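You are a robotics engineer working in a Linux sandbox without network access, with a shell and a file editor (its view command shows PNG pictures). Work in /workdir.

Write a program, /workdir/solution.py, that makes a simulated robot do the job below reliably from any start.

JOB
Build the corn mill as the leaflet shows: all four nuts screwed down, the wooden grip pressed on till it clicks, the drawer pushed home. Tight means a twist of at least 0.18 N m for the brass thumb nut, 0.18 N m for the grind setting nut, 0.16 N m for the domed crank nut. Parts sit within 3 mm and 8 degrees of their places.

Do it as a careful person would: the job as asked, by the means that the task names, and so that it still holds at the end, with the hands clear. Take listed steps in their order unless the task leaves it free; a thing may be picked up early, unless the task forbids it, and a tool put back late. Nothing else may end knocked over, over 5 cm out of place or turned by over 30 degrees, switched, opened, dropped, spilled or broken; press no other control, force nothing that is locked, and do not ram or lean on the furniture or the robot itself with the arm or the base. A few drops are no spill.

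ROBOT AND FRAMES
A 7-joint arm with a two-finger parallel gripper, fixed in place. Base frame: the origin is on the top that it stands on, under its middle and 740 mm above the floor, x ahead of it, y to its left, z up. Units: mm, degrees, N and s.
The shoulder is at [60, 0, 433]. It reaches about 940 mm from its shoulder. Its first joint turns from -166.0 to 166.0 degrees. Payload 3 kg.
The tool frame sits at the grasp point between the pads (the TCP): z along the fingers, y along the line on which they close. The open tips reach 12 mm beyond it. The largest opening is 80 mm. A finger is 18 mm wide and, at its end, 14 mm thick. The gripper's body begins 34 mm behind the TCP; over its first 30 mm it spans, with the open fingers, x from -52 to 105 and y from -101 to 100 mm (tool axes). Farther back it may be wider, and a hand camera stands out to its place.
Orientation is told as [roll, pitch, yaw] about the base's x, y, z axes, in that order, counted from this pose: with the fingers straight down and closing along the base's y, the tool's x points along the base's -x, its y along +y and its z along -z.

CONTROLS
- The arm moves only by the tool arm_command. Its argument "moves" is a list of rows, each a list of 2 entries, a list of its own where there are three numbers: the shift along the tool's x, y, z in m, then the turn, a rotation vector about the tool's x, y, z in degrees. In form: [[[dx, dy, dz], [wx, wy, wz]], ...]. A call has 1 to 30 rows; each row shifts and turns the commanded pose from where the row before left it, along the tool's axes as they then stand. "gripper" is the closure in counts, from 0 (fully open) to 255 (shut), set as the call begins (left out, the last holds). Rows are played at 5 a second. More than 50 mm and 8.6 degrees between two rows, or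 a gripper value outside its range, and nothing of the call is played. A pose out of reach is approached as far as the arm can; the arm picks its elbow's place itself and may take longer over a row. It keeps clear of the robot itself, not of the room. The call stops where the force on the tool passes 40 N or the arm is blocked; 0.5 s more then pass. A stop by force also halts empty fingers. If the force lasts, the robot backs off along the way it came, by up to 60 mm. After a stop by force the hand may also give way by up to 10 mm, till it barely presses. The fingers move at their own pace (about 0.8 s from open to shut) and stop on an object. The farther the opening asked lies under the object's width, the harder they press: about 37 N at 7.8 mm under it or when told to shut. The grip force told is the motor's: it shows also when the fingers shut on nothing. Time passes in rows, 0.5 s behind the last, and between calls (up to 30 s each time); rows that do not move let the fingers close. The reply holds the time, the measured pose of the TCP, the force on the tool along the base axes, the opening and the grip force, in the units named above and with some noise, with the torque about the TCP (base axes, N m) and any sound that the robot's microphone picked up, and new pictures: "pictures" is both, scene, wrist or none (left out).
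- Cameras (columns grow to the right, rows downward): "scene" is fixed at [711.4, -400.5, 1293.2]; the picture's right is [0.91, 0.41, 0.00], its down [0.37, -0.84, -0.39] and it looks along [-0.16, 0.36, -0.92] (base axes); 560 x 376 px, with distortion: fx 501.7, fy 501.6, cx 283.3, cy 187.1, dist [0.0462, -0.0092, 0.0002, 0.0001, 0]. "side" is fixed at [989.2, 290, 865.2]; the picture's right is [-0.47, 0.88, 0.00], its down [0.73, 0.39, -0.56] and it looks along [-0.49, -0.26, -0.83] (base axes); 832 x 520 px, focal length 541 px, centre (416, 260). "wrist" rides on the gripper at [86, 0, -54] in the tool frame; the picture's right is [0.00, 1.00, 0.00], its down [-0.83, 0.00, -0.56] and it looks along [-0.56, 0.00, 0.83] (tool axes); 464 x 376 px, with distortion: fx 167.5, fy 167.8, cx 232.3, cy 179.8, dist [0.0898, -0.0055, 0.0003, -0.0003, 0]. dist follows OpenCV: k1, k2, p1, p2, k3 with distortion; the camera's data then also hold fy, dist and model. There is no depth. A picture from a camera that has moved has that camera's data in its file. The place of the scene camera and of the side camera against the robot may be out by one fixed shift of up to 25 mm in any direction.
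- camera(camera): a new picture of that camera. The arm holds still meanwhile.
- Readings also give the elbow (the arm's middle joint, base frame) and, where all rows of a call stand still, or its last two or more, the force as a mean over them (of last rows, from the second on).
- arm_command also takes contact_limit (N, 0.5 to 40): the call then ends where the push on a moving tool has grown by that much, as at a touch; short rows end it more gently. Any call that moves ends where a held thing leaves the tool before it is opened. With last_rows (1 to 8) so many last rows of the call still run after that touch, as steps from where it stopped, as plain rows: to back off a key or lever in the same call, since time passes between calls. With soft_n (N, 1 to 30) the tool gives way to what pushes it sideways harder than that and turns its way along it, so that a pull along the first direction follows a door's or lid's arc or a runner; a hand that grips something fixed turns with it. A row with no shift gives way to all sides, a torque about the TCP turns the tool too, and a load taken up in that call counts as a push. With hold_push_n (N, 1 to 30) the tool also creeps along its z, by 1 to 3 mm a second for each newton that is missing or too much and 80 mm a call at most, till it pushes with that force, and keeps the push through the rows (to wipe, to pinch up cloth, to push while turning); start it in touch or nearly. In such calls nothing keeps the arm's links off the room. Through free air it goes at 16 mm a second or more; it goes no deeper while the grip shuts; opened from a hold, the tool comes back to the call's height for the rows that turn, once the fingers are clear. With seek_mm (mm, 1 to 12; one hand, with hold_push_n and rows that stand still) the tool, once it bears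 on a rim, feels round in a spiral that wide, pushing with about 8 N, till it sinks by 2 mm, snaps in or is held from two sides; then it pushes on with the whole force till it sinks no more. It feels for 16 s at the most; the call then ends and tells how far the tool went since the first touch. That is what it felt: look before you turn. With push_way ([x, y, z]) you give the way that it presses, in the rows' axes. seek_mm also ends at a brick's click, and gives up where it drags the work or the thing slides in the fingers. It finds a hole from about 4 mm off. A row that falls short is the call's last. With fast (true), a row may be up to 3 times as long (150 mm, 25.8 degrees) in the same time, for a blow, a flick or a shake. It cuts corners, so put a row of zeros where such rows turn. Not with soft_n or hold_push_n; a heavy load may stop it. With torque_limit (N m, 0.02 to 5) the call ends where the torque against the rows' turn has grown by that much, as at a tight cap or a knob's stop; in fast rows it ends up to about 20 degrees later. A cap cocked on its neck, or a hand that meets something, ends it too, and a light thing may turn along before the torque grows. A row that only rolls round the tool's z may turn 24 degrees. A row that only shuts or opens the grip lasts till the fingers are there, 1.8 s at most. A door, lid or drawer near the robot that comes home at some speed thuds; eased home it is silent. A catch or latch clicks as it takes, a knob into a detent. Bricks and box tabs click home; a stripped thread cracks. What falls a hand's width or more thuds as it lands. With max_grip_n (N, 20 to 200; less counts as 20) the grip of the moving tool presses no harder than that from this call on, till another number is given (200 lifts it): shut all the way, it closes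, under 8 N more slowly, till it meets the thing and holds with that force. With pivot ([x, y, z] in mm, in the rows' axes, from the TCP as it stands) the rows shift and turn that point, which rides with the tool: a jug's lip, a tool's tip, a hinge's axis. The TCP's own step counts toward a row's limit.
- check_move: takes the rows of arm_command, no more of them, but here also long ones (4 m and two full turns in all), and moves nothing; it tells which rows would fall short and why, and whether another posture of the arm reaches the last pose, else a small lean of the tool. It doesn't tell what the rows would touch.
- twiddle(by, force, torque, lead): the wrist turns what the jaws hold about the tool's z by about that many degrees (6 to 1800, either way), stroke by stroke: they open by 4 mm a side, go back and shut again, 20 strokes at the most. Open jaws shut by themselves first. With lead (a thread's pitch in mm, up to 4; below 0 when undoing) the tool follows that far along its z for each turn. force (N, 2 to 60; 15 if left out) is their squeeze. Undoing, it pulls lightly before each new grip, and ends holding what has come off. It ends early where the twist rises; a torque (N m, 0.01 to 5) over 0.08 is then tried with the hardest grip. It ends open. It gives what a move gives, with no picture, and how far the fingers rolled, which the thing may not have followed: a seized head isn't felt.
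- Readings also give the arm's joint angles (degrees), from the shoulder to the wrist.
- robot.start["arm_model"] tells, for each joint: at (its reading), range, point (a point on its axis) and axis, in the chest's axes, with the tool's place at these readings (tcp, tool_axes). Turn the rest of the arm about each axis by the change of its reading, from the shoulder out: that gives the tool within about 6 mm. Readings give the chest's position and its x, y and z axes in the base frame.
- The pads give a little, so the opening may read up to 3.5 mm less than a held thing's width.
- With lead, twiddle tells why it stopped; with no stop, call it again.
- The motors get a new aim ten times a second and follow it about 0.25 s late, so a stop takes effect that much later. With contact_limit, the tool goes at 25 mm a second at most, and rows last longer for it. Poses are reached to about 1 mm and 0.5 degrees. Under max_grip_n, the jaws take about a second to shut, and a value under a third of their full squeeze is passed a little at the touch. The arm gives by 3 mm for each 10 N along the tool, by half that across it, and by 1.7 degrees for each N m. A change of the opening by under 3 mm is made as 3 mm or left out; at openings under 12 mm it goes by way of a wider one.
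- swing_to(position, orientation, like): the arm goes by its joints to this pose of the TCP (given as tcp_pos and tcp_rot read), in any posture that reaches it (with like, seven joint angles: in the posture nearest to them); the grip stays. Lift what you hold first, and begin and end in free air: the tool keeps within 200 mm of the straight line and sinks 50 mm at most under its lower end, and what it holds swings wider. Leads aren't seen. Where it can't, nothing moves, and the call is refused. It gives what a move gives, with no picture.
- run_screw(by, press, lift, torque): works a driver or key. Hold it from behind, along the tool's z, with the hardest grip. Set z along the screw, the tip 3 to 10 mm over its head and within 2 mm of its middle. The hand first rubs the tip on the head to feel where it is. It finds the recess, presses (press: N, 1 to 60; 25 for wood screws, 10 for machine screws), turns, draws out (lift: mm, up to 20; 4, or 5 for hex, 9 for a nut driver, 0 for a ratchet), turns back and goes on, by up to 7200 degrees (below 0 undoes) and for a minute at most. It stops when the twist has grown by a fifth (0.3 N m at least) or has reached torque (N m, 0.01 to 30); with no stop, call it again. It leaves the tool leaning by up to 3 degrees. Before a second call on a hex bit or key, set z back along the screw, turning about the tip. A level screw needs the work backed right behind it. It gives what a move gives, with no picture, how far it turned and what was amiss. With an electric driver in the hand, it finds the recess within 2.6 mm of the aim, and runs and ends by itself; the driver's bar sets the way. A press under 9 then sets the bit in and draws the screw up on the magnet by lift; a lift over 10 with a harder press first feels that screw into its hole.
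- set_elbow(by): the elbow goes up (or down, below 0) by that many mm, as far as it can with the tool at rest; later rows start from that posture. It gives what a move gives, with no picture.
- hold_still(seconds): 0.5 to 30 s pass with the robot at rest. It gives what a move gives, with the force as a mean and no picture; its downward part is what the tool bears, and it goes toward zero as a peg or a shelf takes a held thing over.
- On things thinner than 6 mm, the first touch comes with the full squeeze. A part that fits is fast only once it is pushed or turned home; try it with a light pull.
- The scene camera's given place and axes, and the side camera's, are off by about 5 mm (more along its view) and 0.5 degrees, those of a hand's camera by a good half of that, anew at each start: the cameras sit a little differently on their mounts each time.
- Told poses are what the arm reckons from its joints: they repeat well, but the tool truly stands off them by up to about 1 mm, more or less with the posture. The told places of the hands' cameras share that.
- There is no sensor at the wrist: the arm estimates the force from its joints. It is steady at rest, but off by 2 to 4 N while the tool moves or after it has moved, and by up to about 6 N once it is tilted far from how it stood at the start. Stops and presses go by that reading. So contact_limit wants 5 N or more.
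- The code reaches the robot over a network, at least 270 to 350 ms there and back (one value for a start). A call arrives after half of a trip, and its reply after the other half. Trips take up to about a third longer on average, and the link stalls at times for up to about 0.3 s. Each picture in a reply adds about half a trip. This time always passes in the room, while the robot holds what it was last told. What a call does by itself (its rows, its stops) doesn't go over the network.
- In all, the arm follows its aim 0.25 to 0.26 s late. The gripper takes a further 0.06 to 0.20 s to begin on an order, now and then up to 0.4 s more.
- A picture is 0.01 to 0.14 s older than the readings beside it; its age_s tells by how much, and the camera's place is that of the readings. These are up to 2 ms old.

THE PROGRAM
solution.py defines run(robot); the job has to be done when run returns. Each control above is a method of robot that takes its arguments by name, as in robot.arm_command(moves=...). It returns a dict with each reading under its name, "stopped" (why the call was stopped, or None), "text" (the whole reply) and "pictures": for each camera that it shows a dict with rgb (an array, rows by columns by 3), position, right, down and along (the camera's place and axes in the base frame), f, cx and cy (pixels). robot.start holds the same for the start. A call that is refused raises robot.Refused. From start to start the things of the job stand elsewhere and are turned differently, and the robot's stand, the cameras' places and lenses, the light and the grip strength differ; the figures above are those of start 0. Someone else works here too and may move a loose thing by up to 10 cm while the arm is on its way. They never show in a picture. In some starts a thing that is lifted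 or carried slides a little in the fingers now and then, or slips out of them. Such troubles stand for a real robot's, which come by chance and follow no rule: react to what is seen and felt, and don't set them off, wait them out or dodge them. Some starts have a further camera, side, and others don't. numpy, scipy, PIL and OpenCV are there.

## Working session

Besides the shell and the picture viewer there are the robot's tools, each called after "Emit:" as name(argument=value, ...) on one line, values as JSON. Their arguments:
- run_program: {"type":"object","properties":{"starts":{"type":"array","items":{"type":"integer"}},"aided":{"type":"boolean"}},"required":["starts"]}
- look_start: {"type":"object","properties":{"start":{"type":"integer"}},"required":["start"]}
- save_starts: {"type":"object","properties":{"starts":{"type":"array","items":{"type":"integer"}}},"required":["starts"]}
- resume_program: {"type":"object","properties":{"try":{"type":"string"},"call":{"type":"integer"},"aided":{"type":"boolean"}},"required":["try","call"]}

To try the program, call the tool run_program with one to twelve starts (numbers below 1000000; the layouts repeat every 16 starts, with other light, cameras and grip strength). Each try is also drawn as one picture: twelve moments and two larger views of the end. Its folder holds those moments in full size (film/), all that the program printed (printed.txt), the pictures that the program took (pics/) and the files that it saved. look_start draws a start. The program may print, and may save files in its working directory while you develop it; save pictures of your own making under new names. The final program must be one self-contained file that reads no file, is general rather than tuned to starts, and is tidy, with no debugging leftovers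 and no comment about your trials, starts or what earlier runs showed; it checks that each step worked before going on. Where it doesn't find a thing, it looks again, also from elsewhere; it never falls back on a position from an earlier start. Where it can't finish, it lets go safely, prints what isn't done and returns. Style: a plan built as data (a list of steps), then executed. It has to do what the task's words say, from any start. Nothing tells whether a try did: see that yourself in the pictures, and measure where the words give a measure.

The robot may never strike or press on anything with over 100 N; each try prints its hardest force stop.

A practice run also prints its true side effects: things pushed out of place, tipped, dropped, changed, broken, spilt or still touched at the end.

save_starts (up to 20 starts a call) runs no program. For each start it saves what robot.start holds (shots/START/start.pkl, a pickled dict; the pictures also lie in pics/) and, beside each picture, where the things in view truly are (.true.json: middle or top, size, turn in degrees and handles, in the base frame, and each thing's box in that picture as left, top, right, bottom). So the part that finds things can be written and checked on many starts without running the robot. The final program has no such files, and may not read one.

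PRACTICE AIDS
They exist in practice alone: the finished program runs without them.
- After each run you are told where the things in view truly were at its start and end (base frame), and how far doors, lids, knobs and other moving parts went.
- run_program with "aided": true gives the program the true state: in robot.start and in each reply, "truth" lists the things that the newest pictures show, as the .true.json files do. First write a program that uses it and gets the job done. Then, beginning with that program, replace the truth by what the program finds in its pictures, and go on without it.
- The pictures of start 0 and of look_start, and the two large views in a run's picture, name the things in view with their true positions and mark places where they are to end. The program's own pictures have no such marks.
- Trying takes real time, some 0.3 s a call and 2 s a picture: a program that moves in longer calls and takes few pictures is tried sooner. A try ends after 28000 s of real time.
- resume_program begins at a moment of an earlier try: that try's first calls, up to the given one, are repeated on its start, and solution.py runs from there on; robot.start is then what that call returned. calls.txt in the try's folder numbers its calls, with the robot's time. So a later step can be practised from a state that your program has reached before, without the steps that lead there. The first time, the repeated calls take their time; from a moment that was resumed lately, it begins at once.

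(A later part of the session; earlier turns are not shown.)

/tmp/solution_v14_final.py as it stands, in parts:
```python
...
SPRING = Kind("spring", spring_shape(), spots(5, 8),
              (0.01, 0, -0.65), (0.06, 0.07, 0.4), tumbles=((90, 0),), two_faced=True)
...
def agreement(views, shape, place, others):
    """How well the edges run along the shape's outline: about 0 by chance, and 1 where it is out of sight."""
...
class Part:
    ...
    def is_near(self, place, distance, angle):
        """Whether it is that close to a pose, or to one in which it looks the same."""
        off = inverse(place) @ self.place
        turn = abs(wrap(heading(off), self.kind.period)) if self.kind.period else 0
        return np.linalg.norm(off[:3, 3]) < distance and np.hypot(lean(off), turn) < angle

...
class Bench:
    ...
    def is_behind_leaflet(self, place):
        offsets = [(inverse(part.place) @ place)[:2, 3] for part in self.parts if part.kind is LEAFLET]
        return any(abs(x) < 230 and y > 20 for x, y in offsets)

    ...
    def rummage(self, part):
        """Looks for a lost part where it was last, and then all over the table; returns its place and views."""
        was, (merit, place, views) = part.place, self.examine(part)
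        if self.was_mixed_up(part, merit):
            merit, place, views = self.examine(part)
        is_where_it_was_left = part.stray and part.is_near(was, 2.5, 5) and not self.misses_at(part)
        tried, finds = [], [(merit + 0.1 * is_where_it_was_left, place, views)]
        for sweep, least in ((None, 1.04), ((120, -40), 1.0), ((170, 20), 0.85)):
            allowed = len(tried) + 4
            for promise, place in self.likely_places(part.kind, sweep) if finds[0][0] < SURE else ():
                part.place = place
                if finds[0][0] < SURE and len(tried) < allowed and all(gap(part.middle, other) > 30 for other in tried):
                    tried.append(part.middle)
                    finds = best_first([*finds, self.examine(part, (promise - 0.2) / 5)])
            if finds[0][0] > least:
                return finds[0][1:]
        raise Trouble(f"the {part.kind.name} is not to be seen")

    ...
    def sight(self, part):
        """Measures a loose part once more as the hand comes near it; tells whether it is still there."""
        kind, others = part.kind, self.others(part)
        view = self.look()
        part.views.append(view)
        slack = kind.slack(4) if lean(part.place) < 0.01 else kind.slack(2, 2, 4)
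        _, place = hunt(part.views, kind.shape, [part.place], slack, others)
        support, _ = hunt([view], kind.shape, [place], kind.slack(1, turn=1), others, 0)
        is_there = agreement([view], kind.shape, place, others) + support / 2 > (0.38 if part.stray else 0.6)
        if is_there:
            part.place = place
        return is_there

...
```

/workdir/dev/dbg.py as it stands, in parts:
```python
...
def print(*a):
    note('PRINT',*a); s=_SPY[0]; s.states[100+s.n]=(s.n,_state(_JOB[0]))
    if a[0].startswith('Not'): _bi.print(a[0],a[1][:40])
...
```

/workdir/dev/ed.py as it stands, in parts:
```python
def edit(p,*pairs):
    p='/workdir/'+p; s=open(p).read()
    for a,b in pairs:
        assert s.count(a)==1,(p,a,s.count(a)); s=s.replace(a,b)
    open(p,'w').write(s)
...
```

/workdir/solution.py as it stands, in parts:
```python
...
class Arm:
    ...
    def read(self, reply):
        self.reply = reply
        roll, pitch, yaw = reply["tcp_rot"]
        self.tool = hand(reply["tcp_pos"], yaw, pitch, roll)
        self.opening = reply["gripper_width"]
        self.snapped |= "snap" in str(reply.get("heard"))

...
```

```bash
cd /workdir && python3 - <<'E'
import sys; sys.path.insert(0,'dev')
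from ed import edit
edit('src/f_bench.py',
('''        is_there = agreement([view], kind.shape, place, others) + support / 2 > (0.38 if part.stray else 0.6)
''','''        may_be_faint = part.stray or kind is SPRING
        is_there = agreement([view], kind.shape, place, others) + support / 2 > (0.38 if may_be_faint else 0.6)
'''),
('part.is_near(was, 2.5, 5)','part.is_near(was, 4, 5)'),
('merit + 0.1 * is_where_it_was_left','merit + 0.15 * is_where_it_was_left'),
('abs(x) < 230 and y > 20','abs(x) < 400 and y > 20'))
E
python3 dev/mk.py final && awk 'length>120' solution.py; python3 dev/unused.py; cp solution.py /tmp/solution_v15_final.py; cp solution.py dev/solution_v15_final.py.txt; rm -rf /tmp/src_v15; cp -r src /tmp/src_v15; md5sum solution.py; diff /tmp/solution_v14_final.py solution.py | grep -c '^>'
```

```text
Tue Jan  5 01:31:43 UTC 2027
2181 lines
['Exception', 'dict', 'enumerate', 'getattr', 'ValueError', 'numpy']
survey {'step'}
aabe11cb8a9169d36e3f939a40081dd4  solution.py
5
```

Emit:
run_program(starts=[624,626,628,629,630,631,632,633,634,635,636,643])

```text
start 624: the program ran to its end; ended at 1298 s after 532 calls; force stops 0; side effects: none; picture: runs/043_start624/film.png
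truly, at the start (base frame, mm): corn mill body middle [528.0, -86.0, 96.0], turned -165.0 degrees; meal drawer middle [835.0, 38.0, 31.0], turned -177.0 degrees; burr spring middle [332.0, -8.0, 16.0], turned -176.0 degrees; ring burr middle [709.0, 55.0, 20.0], turned -177.0 degrees; cone burr middle [341.0, -122.0, 35.0], turned -176.0 degrees; mill hopper middle [787.0, -96.0, 35.0], turned -177.0 degrees; mill crank middle [254.0, 51.0, 32.0], turned -176.0 degrees; brass thumb nut middle [262.0, -13.0, 16.0], turned -176.0 degrees; brass thumb nut middle [193.0, -19.0, 16.0], turned -176.0 degrees; grind setting nut middle [271.0, -118.0, 16.0], turned -176.0 degrees; domed crank nut middle [713.0, -15.0, 19.0], turned -177.0 degrees; wooden crank grip middle [201.0, -123.0, 27.0], turned -176.0 degrees; corn mill leaflet middle [580.0, -315.0, 133.0], turned 180.0 degrees; mill crank board middle [265.0, -48.0, 9.0], turned -176.0 degrees
truly, at the end (base frame, mm): corn mill body middle [528.0, -85.0, 96.0], turned -165.0 degrees; meal drawer middle [524.0, -70.0, 35.0], turned -165.0 degrees; burr spring middle [530.0, -90.0, 88.0], turned -159.0 degrees; ring burr middle [529.0, -90.0, 92.0], turned 135.0 degrees; cone burr middle [529.0, -89.0, 123.0], turned -160.0 degrees; mill hopper middle [530.0, -89.0, 125.0], turned -165.0 degrees; mill crank middle [543.0, -139.0, 182.0], turned -75.0 degrees; brass thumb nut middle [449.0, -111.0, 117.0], turned -177.0 degrees; brass thumb nut middle [609.0, -69.0, 117.0], turned 125.0 degrees; grind setting nut middle [529.0, -90.0, 157.0], turned -146.0 degrees; domed crank nut middle [529.0, -90.0, 189.0], turned 130.0 degrees; wooden crank grip middle [556.0, -191.0, 197.0], turned 80.0 degrees; corn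 mill leaflet middle [580.0, -315.0, 133.0], turned 180.0 degrees

start 626: the program ran to its end; ended at 1518 s after 611 calls; force stops 0; side effects: none; picture: runs/043_start626/film.png
truly, at the start (base frame, mm): corn mill body middle [223.0, -488.0, 96.0], turned 138.0 degrees; meal drawer middle [539.0, -621.0, 31.0], turned 141.0 degrees; burr spring middle [191.0, -274.0, 16.0], turned 133.0 degrees; ring burr middle [457.0, -524.0, 20.0], turned 141.0 degrees; cone burr middle [107.0, -352.0, 35.0], turned 133.0 degrees; mill hopper middle [413.0, -689.0, 35.0], turned 141.0 degrees; mill crank middle [188.0, -175.0, 32.0], turned 133.0 degrees; brass thumb nut middle [143.0, -222.0, 16.0], turned 133.0 degrees; brass thumb nut middle [95.0, -171.0, 16.0], turned 133.0 degrees; grind setting nut middle [66.0, -294.0, 16.0], turned 133.0 degrees; domed crank nut middle [412.0, -579.0, 19.0], turned 141.0 degrees; wooden crank grip middle [19.0, -243.0, 27.0], turned 133.0 degrees; corn mill leaflet middle [88.0, -655.0, 133.0], turned 133.0 degrees; green hose middle [-222.0, -257.0, 12.0]; green hose plug middle [-108.0, -176.0, 16.0], turned -123.0 degrees; green hose plug middle [-134.0, -148.0, 16.0], turned -147.0 degrees
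truly, at the end (base frame, mm): corn mill body middle [223.0, -488.0, 96.0], turned 138.0 degrees; meal drawer middle [234.0, -476.0, 35.0], turned 138.0 degrees; burr spring middle [218.0, -491.0, 88.0], turned 114.0 degrees; ring burr middle [219.0, -491.0, 92.0], turned 138.0 degrees; cone burr middle [219.0, -491.0, 123.0], turned 121.0 degrees; mill hopper middle [220.0, -491.0, 125.0], turned 139.0 degrees; mill crank middle [186.0, -530.0, 182.0], turned -131.0 degrees; brass thumb nut middle [157.0, -436.0, 117.0], turned 106.0 degrees; brass thumb nut middle [281.0, -546.0, 117.0], turned -131.0 degrees; grind setting nut middle [219.0, -491.0, 157.0], turned -8.0 degrees; domed crank nut middle [219.0, -491.0, 189.0], turned 58.0 degrees; wooden crank grip middle [150.0, -570.0, 197.0], turned 151.0 degrees; corn mill leaflet middle [88.0, -655.0, 133.0], turned 133.0 degrees
set the grind nut on the spindle: the grind nut is no longer where it was
set the grind nut on the spindle: the mill is no longer where it was

start 628: the program ran to its end; ended at 1724 s after 664 calls; force stops 0; side effects: none; picture: runs/043_start628/film.png
truly, at the start (base frame, mm): corn mill body middle [575.0, -123.0, 96.0], turned -175.0 degrees; meal drawer middle [895.0, -41.0, 31.0], turned 177.0 degrees; burr spring middle [389.0, -36.0, 16.0], turned 178.0 degrees; ring burr middle [772.0, -10.0, 20.0], turned 177.0 degrees; cone burr middle [386.0, -150.0, 35.0], turned 178.0 degrees; mill hopper middle [833.0, -169.0, 35.0], turned 177.0 degrees; mill crank middle [318.0, 32.0, 32.0], turned 178.0 degrees; brass thumb nut middle [319.0, -33.0, 16.0], turned 178.0 degrees; brass thumb nut middle [249.0, -31.0, 16.0], turned 178.0 degrees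; grind setting nut middle [316.0, -138.0, 16.0], turned 178.0 degrees; domed crank nut middle [768.0, -80.0, 19.0], turned 177.0 degrees; wooden crank grip middle [246.0, -136.0, 27.0], turned 178.0 degrees; corn mill leaflet middle [615.0, -380.0, 133.0], turned -179.0 degrees; mill crank board middle [318.0, -68.0, 9.0], turned 178.0 degrees; green hose plug middle [111.0, -174.0, 16.0], turned -79.0 degrees; green hose middle [87.0, -312.0, 12.0]
truly, at the end (base frame, mm): corn mill body middle [576.0, -122.0, 96.0], turned -174.0 degrees; meal drawer middle [575.0, -106.0, 35.0], turned -174.0 degrees; burr spring middle [575.0, -127.0, 88.0], turned -166.0 degrees; ring burr middle [576.0, -127.0, 92.0], turned -174.0 degrees; cone burr middle [576.0, -127.0, 123.0], turned 179.0 degrees; mill hopper middle [577.0, -127.0, 125.0], turned -174.0 degrees; mill crank middle [581.0, -178.0, 182.0], turned -85.0 degrees; brass thumb nut middle [493.0, -135.0, 117.0], turned 159.0 degrees; brass thumb nut middle [659.0, -119.0, 117.0], turned 127.0 degrees; grind setting nut middle [576.0, -127.0, 157.0], turned -168.0 degrees; domed crank nut middle [576.0, -127.0, 189.0], turned 111.0 degrees; wooden crank grip middle [586.0, -231.0, 197.0], turned -146.0 degrees; corn mill leaflet middle [615.0, -380.0, 133.0], turned -179.0 degrees
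put the hopper on its studs: the hopper slipped out
set the second thumb nut on its stud: the thumb nut slipped out
set the second thumb nut on its stud: the thumb nut slipped out

start 629: the program ran to its end; ended at 1272 s after 510 calls; force stops 0; side effects: none; picture: runs/043_start629/film.png
truly, at the start (base frame, mm): corn mill body middle [574.0, -125.0, 96.0], turned -177.0 degrees; meal drawer middle [907.0, 13.0, 31.0], turned -177.0 degrees; burr spring middle [412.0, -17.0, 16.0], turned 180.0 degrees; ring burr middle [781.0, 30.0, 20.0], turned -177.0 degrees; cone burr middle [412.0, -132.0, 35.0], turned 180.0 degrees; mill hopper middle [859.0, -122.0, 35.0], turned -177.0 degrees; mill crank middle [339.0, 49.0, 32.0], turned 180.0 degrees; brass thumb nut middle [342.0, -16.0, 16.0], turned 180.0 degrees; brass thumb nut middle [272.0, -16.0, 16.0], turned 180.0 degrees; grind setting nut middle [342.0, -121.0, 16.0], turned 180.0 degrees; domed crank nut middle [785.0, -40.0, 19.0], turned -177.0 degrees; wooden crank grip middle [272.0, -121.0, 27.0], turned 180.0 degrees
truly, at the end (base frame, mm): corn mill body middle [575.0, -124.0, 96.0], turned -177.0 degrees; meal drawer middle [575.0, -108.0, 35.0], turned -177.0 degrees; burr spring middle [575.0, -129.0, 88.0], turned -147.0 degrees; ring burr middle [575.0, -130.0, 92.0], turned 123.0 degrees; cone burr middle [575.0, -129.0, 123.0], turned 178.0 degrees; mill hopper middle [576.0, -129.0, 125.0], turned -177.0 degrees; mill crank middle [578.0, -180.0, 182.0], turned -87.0 degrees; brass thumb nut middle [493.0, -134.0, 117.0], turned 161.0 degrees; brass thumb nut middle [658.0, -125.0, 117.0], turned -163.0 degrees; grind setting nut middle [575.0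, -129.0, 157.0], turned 165.0 degrees; domed crank nut middle [575.0, -129.0, 189.0], turned 152.0 degrees; wooden crank grip middle [581.0, -234.0, 197.0], turned -147.0 degrees; corn mill leaflet middle [549.0, -349.0, 133.0], turned 180.0 degrees
slide the drawer in: the drawer is no longer where it was

start 630: the program ran to its end; ended at 1301 s after 507 calls; force stops 0; side effects: none; picture: runs/043_start630/film.png
truly, at the start (base frame, mm): corn mill body middle [583.0, -113.0, 96.0], turned -174.0 degrees; meal drawer middle [896.0, 13.0, 31.0], turned -180.0 degrees; burr spring middle [397.0, -17.0, 16.0], turned -180.0 degrees; ring burr middle [771.0, 36.0, 20.0], turned -180.0 degrees; cone burr middle [397.0, -132.0, 35.0], turned -180.0 degrees; mill hopper middle [842.0, -119.0, 35.0], turned -180.0 degrees; mill crank middle [323.0, 48.0, 32.0], turned -180.0 degrees; brass thumb nut middle [327.0, -17.0, 16.0], turned -180.0 degrees; brass thumb nut middle [257.0, -18.0, 16.0], turned -180.0 degrees; grind setting nut middle [327.0, -122.0, 16.0], turned -180.0 degrees; domed crank nut middle [772.0, -34.0, 19.0], turned -180.0 degrees; wooden crank grip middle [257.0, -123.0, 27.0], turned -180.0 degrees
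truly, at the end (base frame, mm): corn mill body middle [584.0, -111.0, 96.0], turned -173.0 degrees; meal drawer middle [583.0, -94.0, 35.0], turned -173.0 degrees; burr spring middle [585.0, -116.0, 88.0], turned -173.0 degrees; ring burr middle [585.0, -116.0, 92.0], turned 127.0 degrees; cone burr middle [585.0, -116.0, 123.0], turned -175.0 degrees; mill hopper middle [586.0, -115.0, 125.0], turned -173.0 degrees; mill crank middle [591.0, -166.0, 182.0], turned -84.0 degrees; brass thumb nut middle [503.0, -125.0, 117.0], turned 172.0 degrees; brass thumb nut middle [667.0, -106.0, 117.0], turned 19.0 degrees; grind setting nut middle [585.0, -116.0, 157.0], turned 163.0 degrees; domed crank nut middle [585.0, -116.0, 189.0], turned 115.0 degrees; wooden crank grip middle [596.0, -220.0, 197.0], turned -143.0 degrees; corn mill leaflet middle [544.0, -363.0, 133.0], turned -176.0 degrees

start 631: the program ran to its end; ended at 1236 s after 498 calls; force stops 0; side effects: none; picture: runs/043_start631/film.png
truly, at the start (base frame, mm): corn mill body middle [589.0, -146.0, 96.0], turned -178.0 degrees; meal drawer middle [918.0, -19.0, 31.0], turned 176.0 degrees; burr spring middle [412.0, -26.0, 16.0], turned 179.0 degrees; ring burr middle [795.0, 13.0, 20.0], turned 176.0 degrees; cone burr middle [410.0, -140.0, 35.0], turned 179.0 degrees; mill hopper middle [854.0, -146.0, 35.0], turned 176.0 degrees; mill crank middle [340.0, 41.0, 32.0], turned 179.0 degrees; brass thumb nut middle [342.0, -24.0, 16.0], turned 179.0 degrees; brass thumb nut middle [272.0, -22.0, 16.0], turned 179.0 degrees; grind setting nut middle [340.0, -129.0, 16.0], turned 179.0 degrees; domed crank nut middle [790.0, -57.0, 19.0], turned 176.0 degrees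; wooden crank grip middle [270.0, -127.0, 27.0], turned 179.0 degrees; mill crank board middle [342.0, -59.0, 9.0], turned 179.0 degrees
truly, at the end (base frame, mm): corn mill body middle [590.0, -144.0, 96.0], turned -177.0 degrees; meal drawer middle [590.0, -128.0, 35.0], turned -177.0 degrees; burr spring middle [590.0, -148.0, 88.0], turned -177.0 degrees; ring burr middle [590.0, -149.0, 92.0], turned 123.0 degrees; cone burr middle [590.0, -150.0, 123.0], turned 178.0 degrees; mill hopper middle [591.0, -149.0, 125.0], turned -178.0 degrees; mill crank middle [593.0, -200.0, 182.0], turned -87.0 degrees; brass thumb nut middle [507.0, -153.0, 117.0], turned 164.0 degrees; brass thumb nut middle [673.0, -145.0, 117.0], turned -166.0 degrees; grind setting nut middle [590.0, -149.0, 157.0], turned 159.0 degrees; domed crank nut middle [590.0, -149.0, 189.0], turned 136.0 degrees; wooden crank grip middle [596.0, -253.0, 197.0], turned -148.0 degrees; corn mill leaflet middle [631.0, -376.0, 133.0], turned -178.0 degrees

start 632: the program ran to its end; ended at 1449 s after 569 calls; force stops 0; side effects: none; picture: runs/043_start632/film.png
truly, at the start (base frame, mm): corn mill body middle [579.0, -91.0, 96.0], turned -179.0 degrees; meal drawer middle [885.0, 31.0, 31.0], turned -176.0 degrees; burr spring middle [397.0, -7.0, 16.0], turned -176.0 degrees; ring burr middle [759.0, 46.0, 20.0], turned -176.0 degrees; cone burr middle [404.0, -122.0, 35.0], turned -176.0 degrees; mill hopper middle [839.0, -104.0, 35.0], turned -176.0 degrees; mill crank middle [319.0, 53.0, 32.0], turned -176.0 degrees; brass thumb nut middle [327.0, -11.0, 16.0], turned -176.0 degrees; brass thumb nut middle [257.0, -16.0, 16.0], turned -176.0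 degrees; grind setting nut middle [333.0, -116.0, 16.0], turned -176.0 degrees; domed crank nut middle [764.0, -23.0, 19.0], turned -176.0 degrees; wooden crank grip middle [264.0, -121.0, 27.0], turned -176.0 degrees; mill crank board middle [329.0, -46.0, 9.0], turned -176.0 degrees; corn mill leaflet middle [562.0, -343.0, 133.0], turned -178.0 degrees
truly, at the end (base frame, mm): corn mill body middle [579.0, -90.0, 96.0], turned -178.0 degrees; meal drawer middle [580.0, -74.0, 35.0], turned -178.0 degrees; burr spring middle [579.0, -95.0, 88.0], turned -174.0 degrees; ring burr middle [580.0, -95.0, 92.0], turned -178.0 degrees; cone burr middle [579.0, -95.0, 123.0], turned -176.0 degrees; mill hopper middle [581.0, -95.0, 125.0], turned -179.0 degrees; mill crank middle [582.0, -146.0, 182.0], turned -88.0 degrees; brass thumb nut middle [497.0, -98.0, 117.0], turned 170.0 degrees; brass thumb nut middle [663.0, -93.0, 117.0], turned -160.0 degrees; grind setting nut middle [580.0, -95.0, 157.0], turned 166.0 degrees; domed crank nut middle [580.0, -95.0, 189.0], turned 114.0 degrees; wooden crank grip middle [583.0, -200.0, 197.0], turned -145.0 degrees; corn mill leaflet middle [562.0, -343.0, 133.0], turned -178.0 degrees
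put the ring burr in its socket: the ring burr did not come between the jaws
put the crank on the square: the crank slipped out
put the crank on the square: the crank is no longer where it was

start 633: the program ran to its end; ended at 1365 s after 533 calls; force stops 0; side effects: none; picture: runs/043_start633/film.png
truly, at the start (base frame, mm): corn mill body middle [582.0, -116.0, 96.0], turned -171.0 degrees; meal drawer middle [910.0, -29.0, 31.0], turned 176.0 degrees; burr spring middle [411.0, -22.0, 16.0], turned 179.0 degrees; ring burr middle [787.0, 3.0, 20.0], turned 176.0 degrees; cone burr middle [410.0, -137.0, 35.0], turned 179.0 degrees; mill hopper middle [846.0, -157.0, 35.0], turned 176.0 degrees; mill crank middle [339.0, 44.0, 32.0], turned 179.0 degrees; brass thumb nut middle [341.0, -21.0, 16.0], turned 179.0 degrees; brass thumb nut middle [271.0, -20.0, 16.0], turned 179.0 degrees; grind setting nut middle [340.0, -126.0, 16.0], turned 179.0 degrees; domed crank nut middle [782.0, -67.0, 19.0], turned 176.0 degrees; wooden crank grip middle [270.0, -125.0, 27.0], turned 179.0 degrees; mill crank board middle [341.0, -56.0, 9.0], turned 179.0 degrees
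truly, at the end (base frame, mm): corn mill body middle [583.0, -116.0, 96.0], turned -172.0 degrees; meal drawer middle [581.0, -100.0, 35.0], turned -172.0 degrees; burr spring middle [583.0, -120.0, 88.0], turned -143.0 degrees; ring burr middle [583.0, -121.0, 92.0], turned -172.0 degrees; cone burr middle [583.0, -121.0, 123.0], turned -173.0 degrees; mill hopper middle [584.0, -121.0, 125.0], turned -172.0 degrees; mill crank middle [591.0, -171.0, 182.0], turned -82.0 degrees; brass thumb nut middle [501.0, -133.0, 117.0], turned 170.0 degrees; brass thumb nut middle [666.0, -109.0, 117.0], turned 95.0 degrees; grind setting nut middle [583.0, -121.0, 157.0], turned 166.0 degrees; domed crank nut middle [583.0, -121.0, 189.0], turned 110.0 degrees; wooden crank grip middle [599.0, -224.0, 197.0], turned -142.0 degrees; corn mill leaflet middle [556.0, -363.0, 133.0], turned 174.0 degrees
set the second thumb nut on its stud: the thumb nut is no longer where it was

start 634: the program ran to its end; ended at 1279 s after 510 calls; force stops 0; side effects: none; picture: runs/043_start634/film.png
truly, at the start (base frame, mm): corn mill body middle [266.0, -452.0, 96.0], turned 119.0 degrees; meal drawer middle [581.0, -606.0, 31.0], turned 132.0 degrees; burr spring middle [201.0, -259.0, 16.0], turned 135.0 degrees; ring burr middle [514.0, -497.0, 20.0], turned 132.0 degrees; cone burr middle [120.0, -341.0, 35.0], turned 135.0 degrees; mill hopper middle [446.0, -652.0, 35.0], turned 132.0 degrees; mill crank middle [195.0, -161.0, 32.0], turned 135.0 degrees; brass thumb nut middle [152.0, -210.0, 16.0], turned 135.0 degrees; brass thumb nut middle [102.0, -160.0, 16.0], turned 135.0 degrees; grind setting nut middle [77.0, -284.0, 16.0], turned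 135.0 degrees; domed crank nut middle [462.0, -544.0, 19.0], turned 132.0 degrees; wooden crank grip middle [28.0, -235.0, 27.0], turned 135.0 degrees; mill crank board middle [127.0, -235.0, 9.0], turned 135.0 degrees; corn mill leaflet middle [130.0, -685.0, 133.0], turned 137.0 degrees; mill hopper board middle [498.0, -606.0, 7.0], turned 132.0 degrees
truly, at the end (base frame, mm): corn mill body middle [267.0, -453.0, 96.0], turned 120.0 degrees; meal drawer middle [282.0, -445.0, 35.0], turned 120.0 degrees; burr spring middle [263.0, -456.0, 88.0], turned 134.0 degrees; ring burr middle [263.0, -455.0, 92.0], turned 120.0 degrees; cone burr middle [263.0, -455.0, 123.0], turned 135.0 degrees; mill hopper middle [263.0, -456.0, 125.0], turned 119.0 degrees; mill crank middle [218.0, -480.0, 182.0], turned -151.0 degrees; brass thumb nut middle [222.0, -383.0, 117.0], turned 106.0 degrees; brass thumb nut middle [304.0, -527.0, 117.0], turned -153.0 degrees; grind setting nut middle [263.0, -455.0, 157.0], turned 168.0 degrees; domed crank nut middle [263.0, -455.0, 189.0], turned 62.0 degrees; wooden crank grip middle [172.0, -506.0, 197.0], turned 165.0 degrees; corn mill leaflet middle [130.0, -685.0, 133.0], turned 137.0 degrees

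start 635: the program ran to its end; ended at 1408 s after 562 calls; force stops 0; side effects: none; picture: runs/043_start635/film.png
truly, at the start (base frame, mm): corn mill body middle [596.0, -126.0, 96.0], turned 177.0 degrees; meal drawer middle [902.0, -5.0, 31.0], turned -180.0 degrees; burr spring middle [402.0, -34.0, 16.0], turned -180.0 degrees; ring burr middle [777.0, 18.0, 20.0], turned -180.0 degrees; cone burr middle [402.0, -149.0, 35.0], turned -180.0 degrees; mill hopper middle [847.0, -137.0, 35.0], turned -180.0 degrees; mill crank middle [328.0, 31.0, 32.0], turned -180.0 degrees; brass thumb nut middle [332.0, -34.0, 16.0], turned -180.0 degrees; brass thumb nut middle [262.0, -35.0, 16.0], turned -180.0 degrees; grind setting nut middle [332.0, -139.0, 16.0], turned -180.0 degrees; domed crank nut middle [777.0, -52.0, 19.0], turned -180.0 degrees; wooden crank grip middle [262.0, -140.0, 27.0], turned -180.0 degrees; mill crank board middle [332.0, -69.0, 9.0], turned -180.0 degrees; corn mill leaflet middle [633.0, -378.0, 133.0], turned -172.0 degrees
truly, at the end (base frame, mm): corn mill body middle [595.0, -126.0, 96.0], turned 177.0 degrees; meal drawer middle [597.0, -110.0, 35.0], turned 177.0 degrees; burr spring middle [594.0, -131.0, 88.0], turned -176.0 degrees; ring burr middle [595.0, -131.0, 92.0], turned -63.0 degrees; cone burr middle [594.0, -131.0, 123.0], turned 173.0 degrees; mill hopper middle [595.0, -131.0, 125.0], turned 177.0 degrees; mill crank middle [593.0, -182.0, 182.0], turned -93.0 degrees; brass thumb nut middle [512.0, -127.0, 117.0], turned 169.0 degrees; brass thumb nut middle [678.0, -136.0, 117.0], turned -170.0 degrees; grind setting nut middle [595.0, -131.0, 157.0], turned 159.0 degrees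; domed crank nut middle [595.0, -131.0, 189.0], turned 110.0 degrees; wooden crank grip middle [589.0, -236.0, 197.0], turned -152.0 degrees; corn mill leaflet middle [633.0, -378.0, 133.0], turned -172.0 degrees
put the ring burr in its socket: the ring burr slipped out
put the cone burr on the spindle: the cone burr slipped out

start 636: the program ran to its end; ended at 1458 s after 580 calls; force stops 0; side effects: none; picture: runs/043_start636/film.png
truly, at the start (base frame, mm): corn mill body middle [262.0, -520.0, 96.0], turned 147.0 degrees; meal drawer middle [552.0, -688.0, 31.0], turned 131.0 degrees; burr spring middle [205.0, -327.0, 16.0], turned 132.0 degrees; ring burr middle [488.0, -578.0, 20.0], turned 131.0 degrees; cone burr middle [119.0, -403.0, 35.0], turned 132.0 degrees; mill hopper middle [417.0, -733.0, 35.0], turned 131.0 degrees; mill crank middle [205.0, -229.0, 32.0], turned 132.0 degrees; brass thumb nut middle [158.0, -274.0, 16.0], turned 132.0 degrees; brass thumb nut middle [112.0, -222.0, 16.0], turned 132.0 degrees; grind setting nut middle [80.0, -344.0, 16.0], turned 132.0 degrees; domed crank nut middle [435.0, -624.0, 19.0], turned 131.0 degrees; wooden crank grip middle [33.0, -292.0, 27.0], turned 132.0 degrees
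truly, at the end (base frame, mm): corn mill body middle [265.0, -519.0, 96.0], turned 148.0 degrees; meal drawer middle [273.0, -505.0, 35.0], turned 148.0 degrees; burr spring middle [262.0, -523.0, 88.0], turned 125.0 degrees; ring burr middle [262.0, -523.0, 92.0], turned 148.0 degrees; cone burr middle [261.0, -524.0, 123.0], turned 129.0 degrees; mill hopper middle [263.0, -523.0, 125.0], turned 148.0 degrees; mill crank middle [235.0, -566.0, 182.0], turned -122.0 degrees; brass thumb nut middle [192.0, -479.0, 117.0], turned 169.0 degrees; brass thumb nut middle [333.0, -567.0, 117.0], turned 174.0 degrees; grind setting nut middle [262.0, -523.0, 157.0], turned 111.0 degrees; domed crank nut middle [262.0, -523.0, 189.0], turned 31.0 degrees; wooden crank grip middle [206.0, -611.0, 197.0], turned 159.0 degrees; corn mill leaflet middle [112.0, -713.0, 133.0], turned 127.0 degrees
set the first thumb nut on its stud: the thumb nut is no longer where it was

start 643: the program ran to its end; ended at 1335 s after 521 calls; force stops 0; side effects: none; picture: runs/043_start643/film.png
truly, at the start (base frame, mm): corn mill body middle [211.0, -475.0, 96.0], turned 132.0 degrees; meal drawer middle [547.0, -658.0, 31.0], turned 119.0 degrees; burr spring middle [196.0, -267.0, 16.0], turned 134.0 degrees; ring burr middle [507.0, -537.0, 20.0], turned 119.0 degrees; cone burr middle [113.0, -347.0, 35.0], turned 134.0 degrees; mill hopper middle [405.0, -674.0, 35.0], turned 119.0 degrees; mill crank middle [193.0, -169.0, 32.0], turned 134.0 degrees; brass thumb nut middle [148.0, -217.0, 16.0], turned 134.0 degrees; brass thumb nut middle [100.0, -166.0, 16.0], turned 134.0 degrees; grind setting nut middle [72.0, -289.0, 16.0], turned 134.0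 degrees; domed crank nut middle [446.0, -571.0, 19.0], turned 119.0 degrees; wooden crank grip middle [23.0, -238.0, 27.0], turned 134.0 degrees; corn mill leaflet middle [103.0, -660.0, 133.0], turned 135.0 degrees; mill crank board middle [122.0, -241.0, 9.0], turned 134.0 degrees
truly, at the end (base frame, mm): corn mill body middle [212.0, -475.0, 96.0], turned 133.0 degrees; meal drawer middle [224.0, -464.0, 35.0], turned 133.0 degrees; burr spring middle [208.0, -478.0, 88.0], turned 138.0 degrees; ring burr middle [208.0, -478.0, 92.0], turned 73.0 degrees; cone burr middle [208.0, -478.0, 123.0], turned 146.0 degrees; mill hopper middle [209.0, -479.0, 125.0], turned 133.0 degrees; mill crank middle [170.0, -512.0, 182.0], turned -138.0 degrees; brass thumb nut middle [152.0, -417.0, 117.0], turned 104.0 degrees; brass thumb nut middle [264.0, -539.0, 117.0], turned -138.0 degrees; grind setting nut middle [208.0, -478.0, 157.0], turned 160.0 degrees; domed crank nut middle [208.0, -478.0, 189.0], turned 65.0 degrees; wooden crank grip middle [131.0, -548.0, 197.0], turned 176.0 degrees; corn mill leaflet middle [103.0, -660.0, 133.0], turned 135.0 degrees
```

```bash
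cd /workdir && md5sum solution.py /tmp/solution_v15_final.py && python3 -c "import ast;ast.parse(open('solution.py').read());print('parses')" && wc -l solution.py && grep -nE "open\(|truth|imwrite|pickle|np\.load|np\.save" solution.py | head
```

```text
aabe11cb8a9169d36e3f939a40081dd4  solution.py
aabe11cb8a9169d36e3f939a40081dd4  /tmp/solution_v15_final.py
parses
2181 solution.py
```

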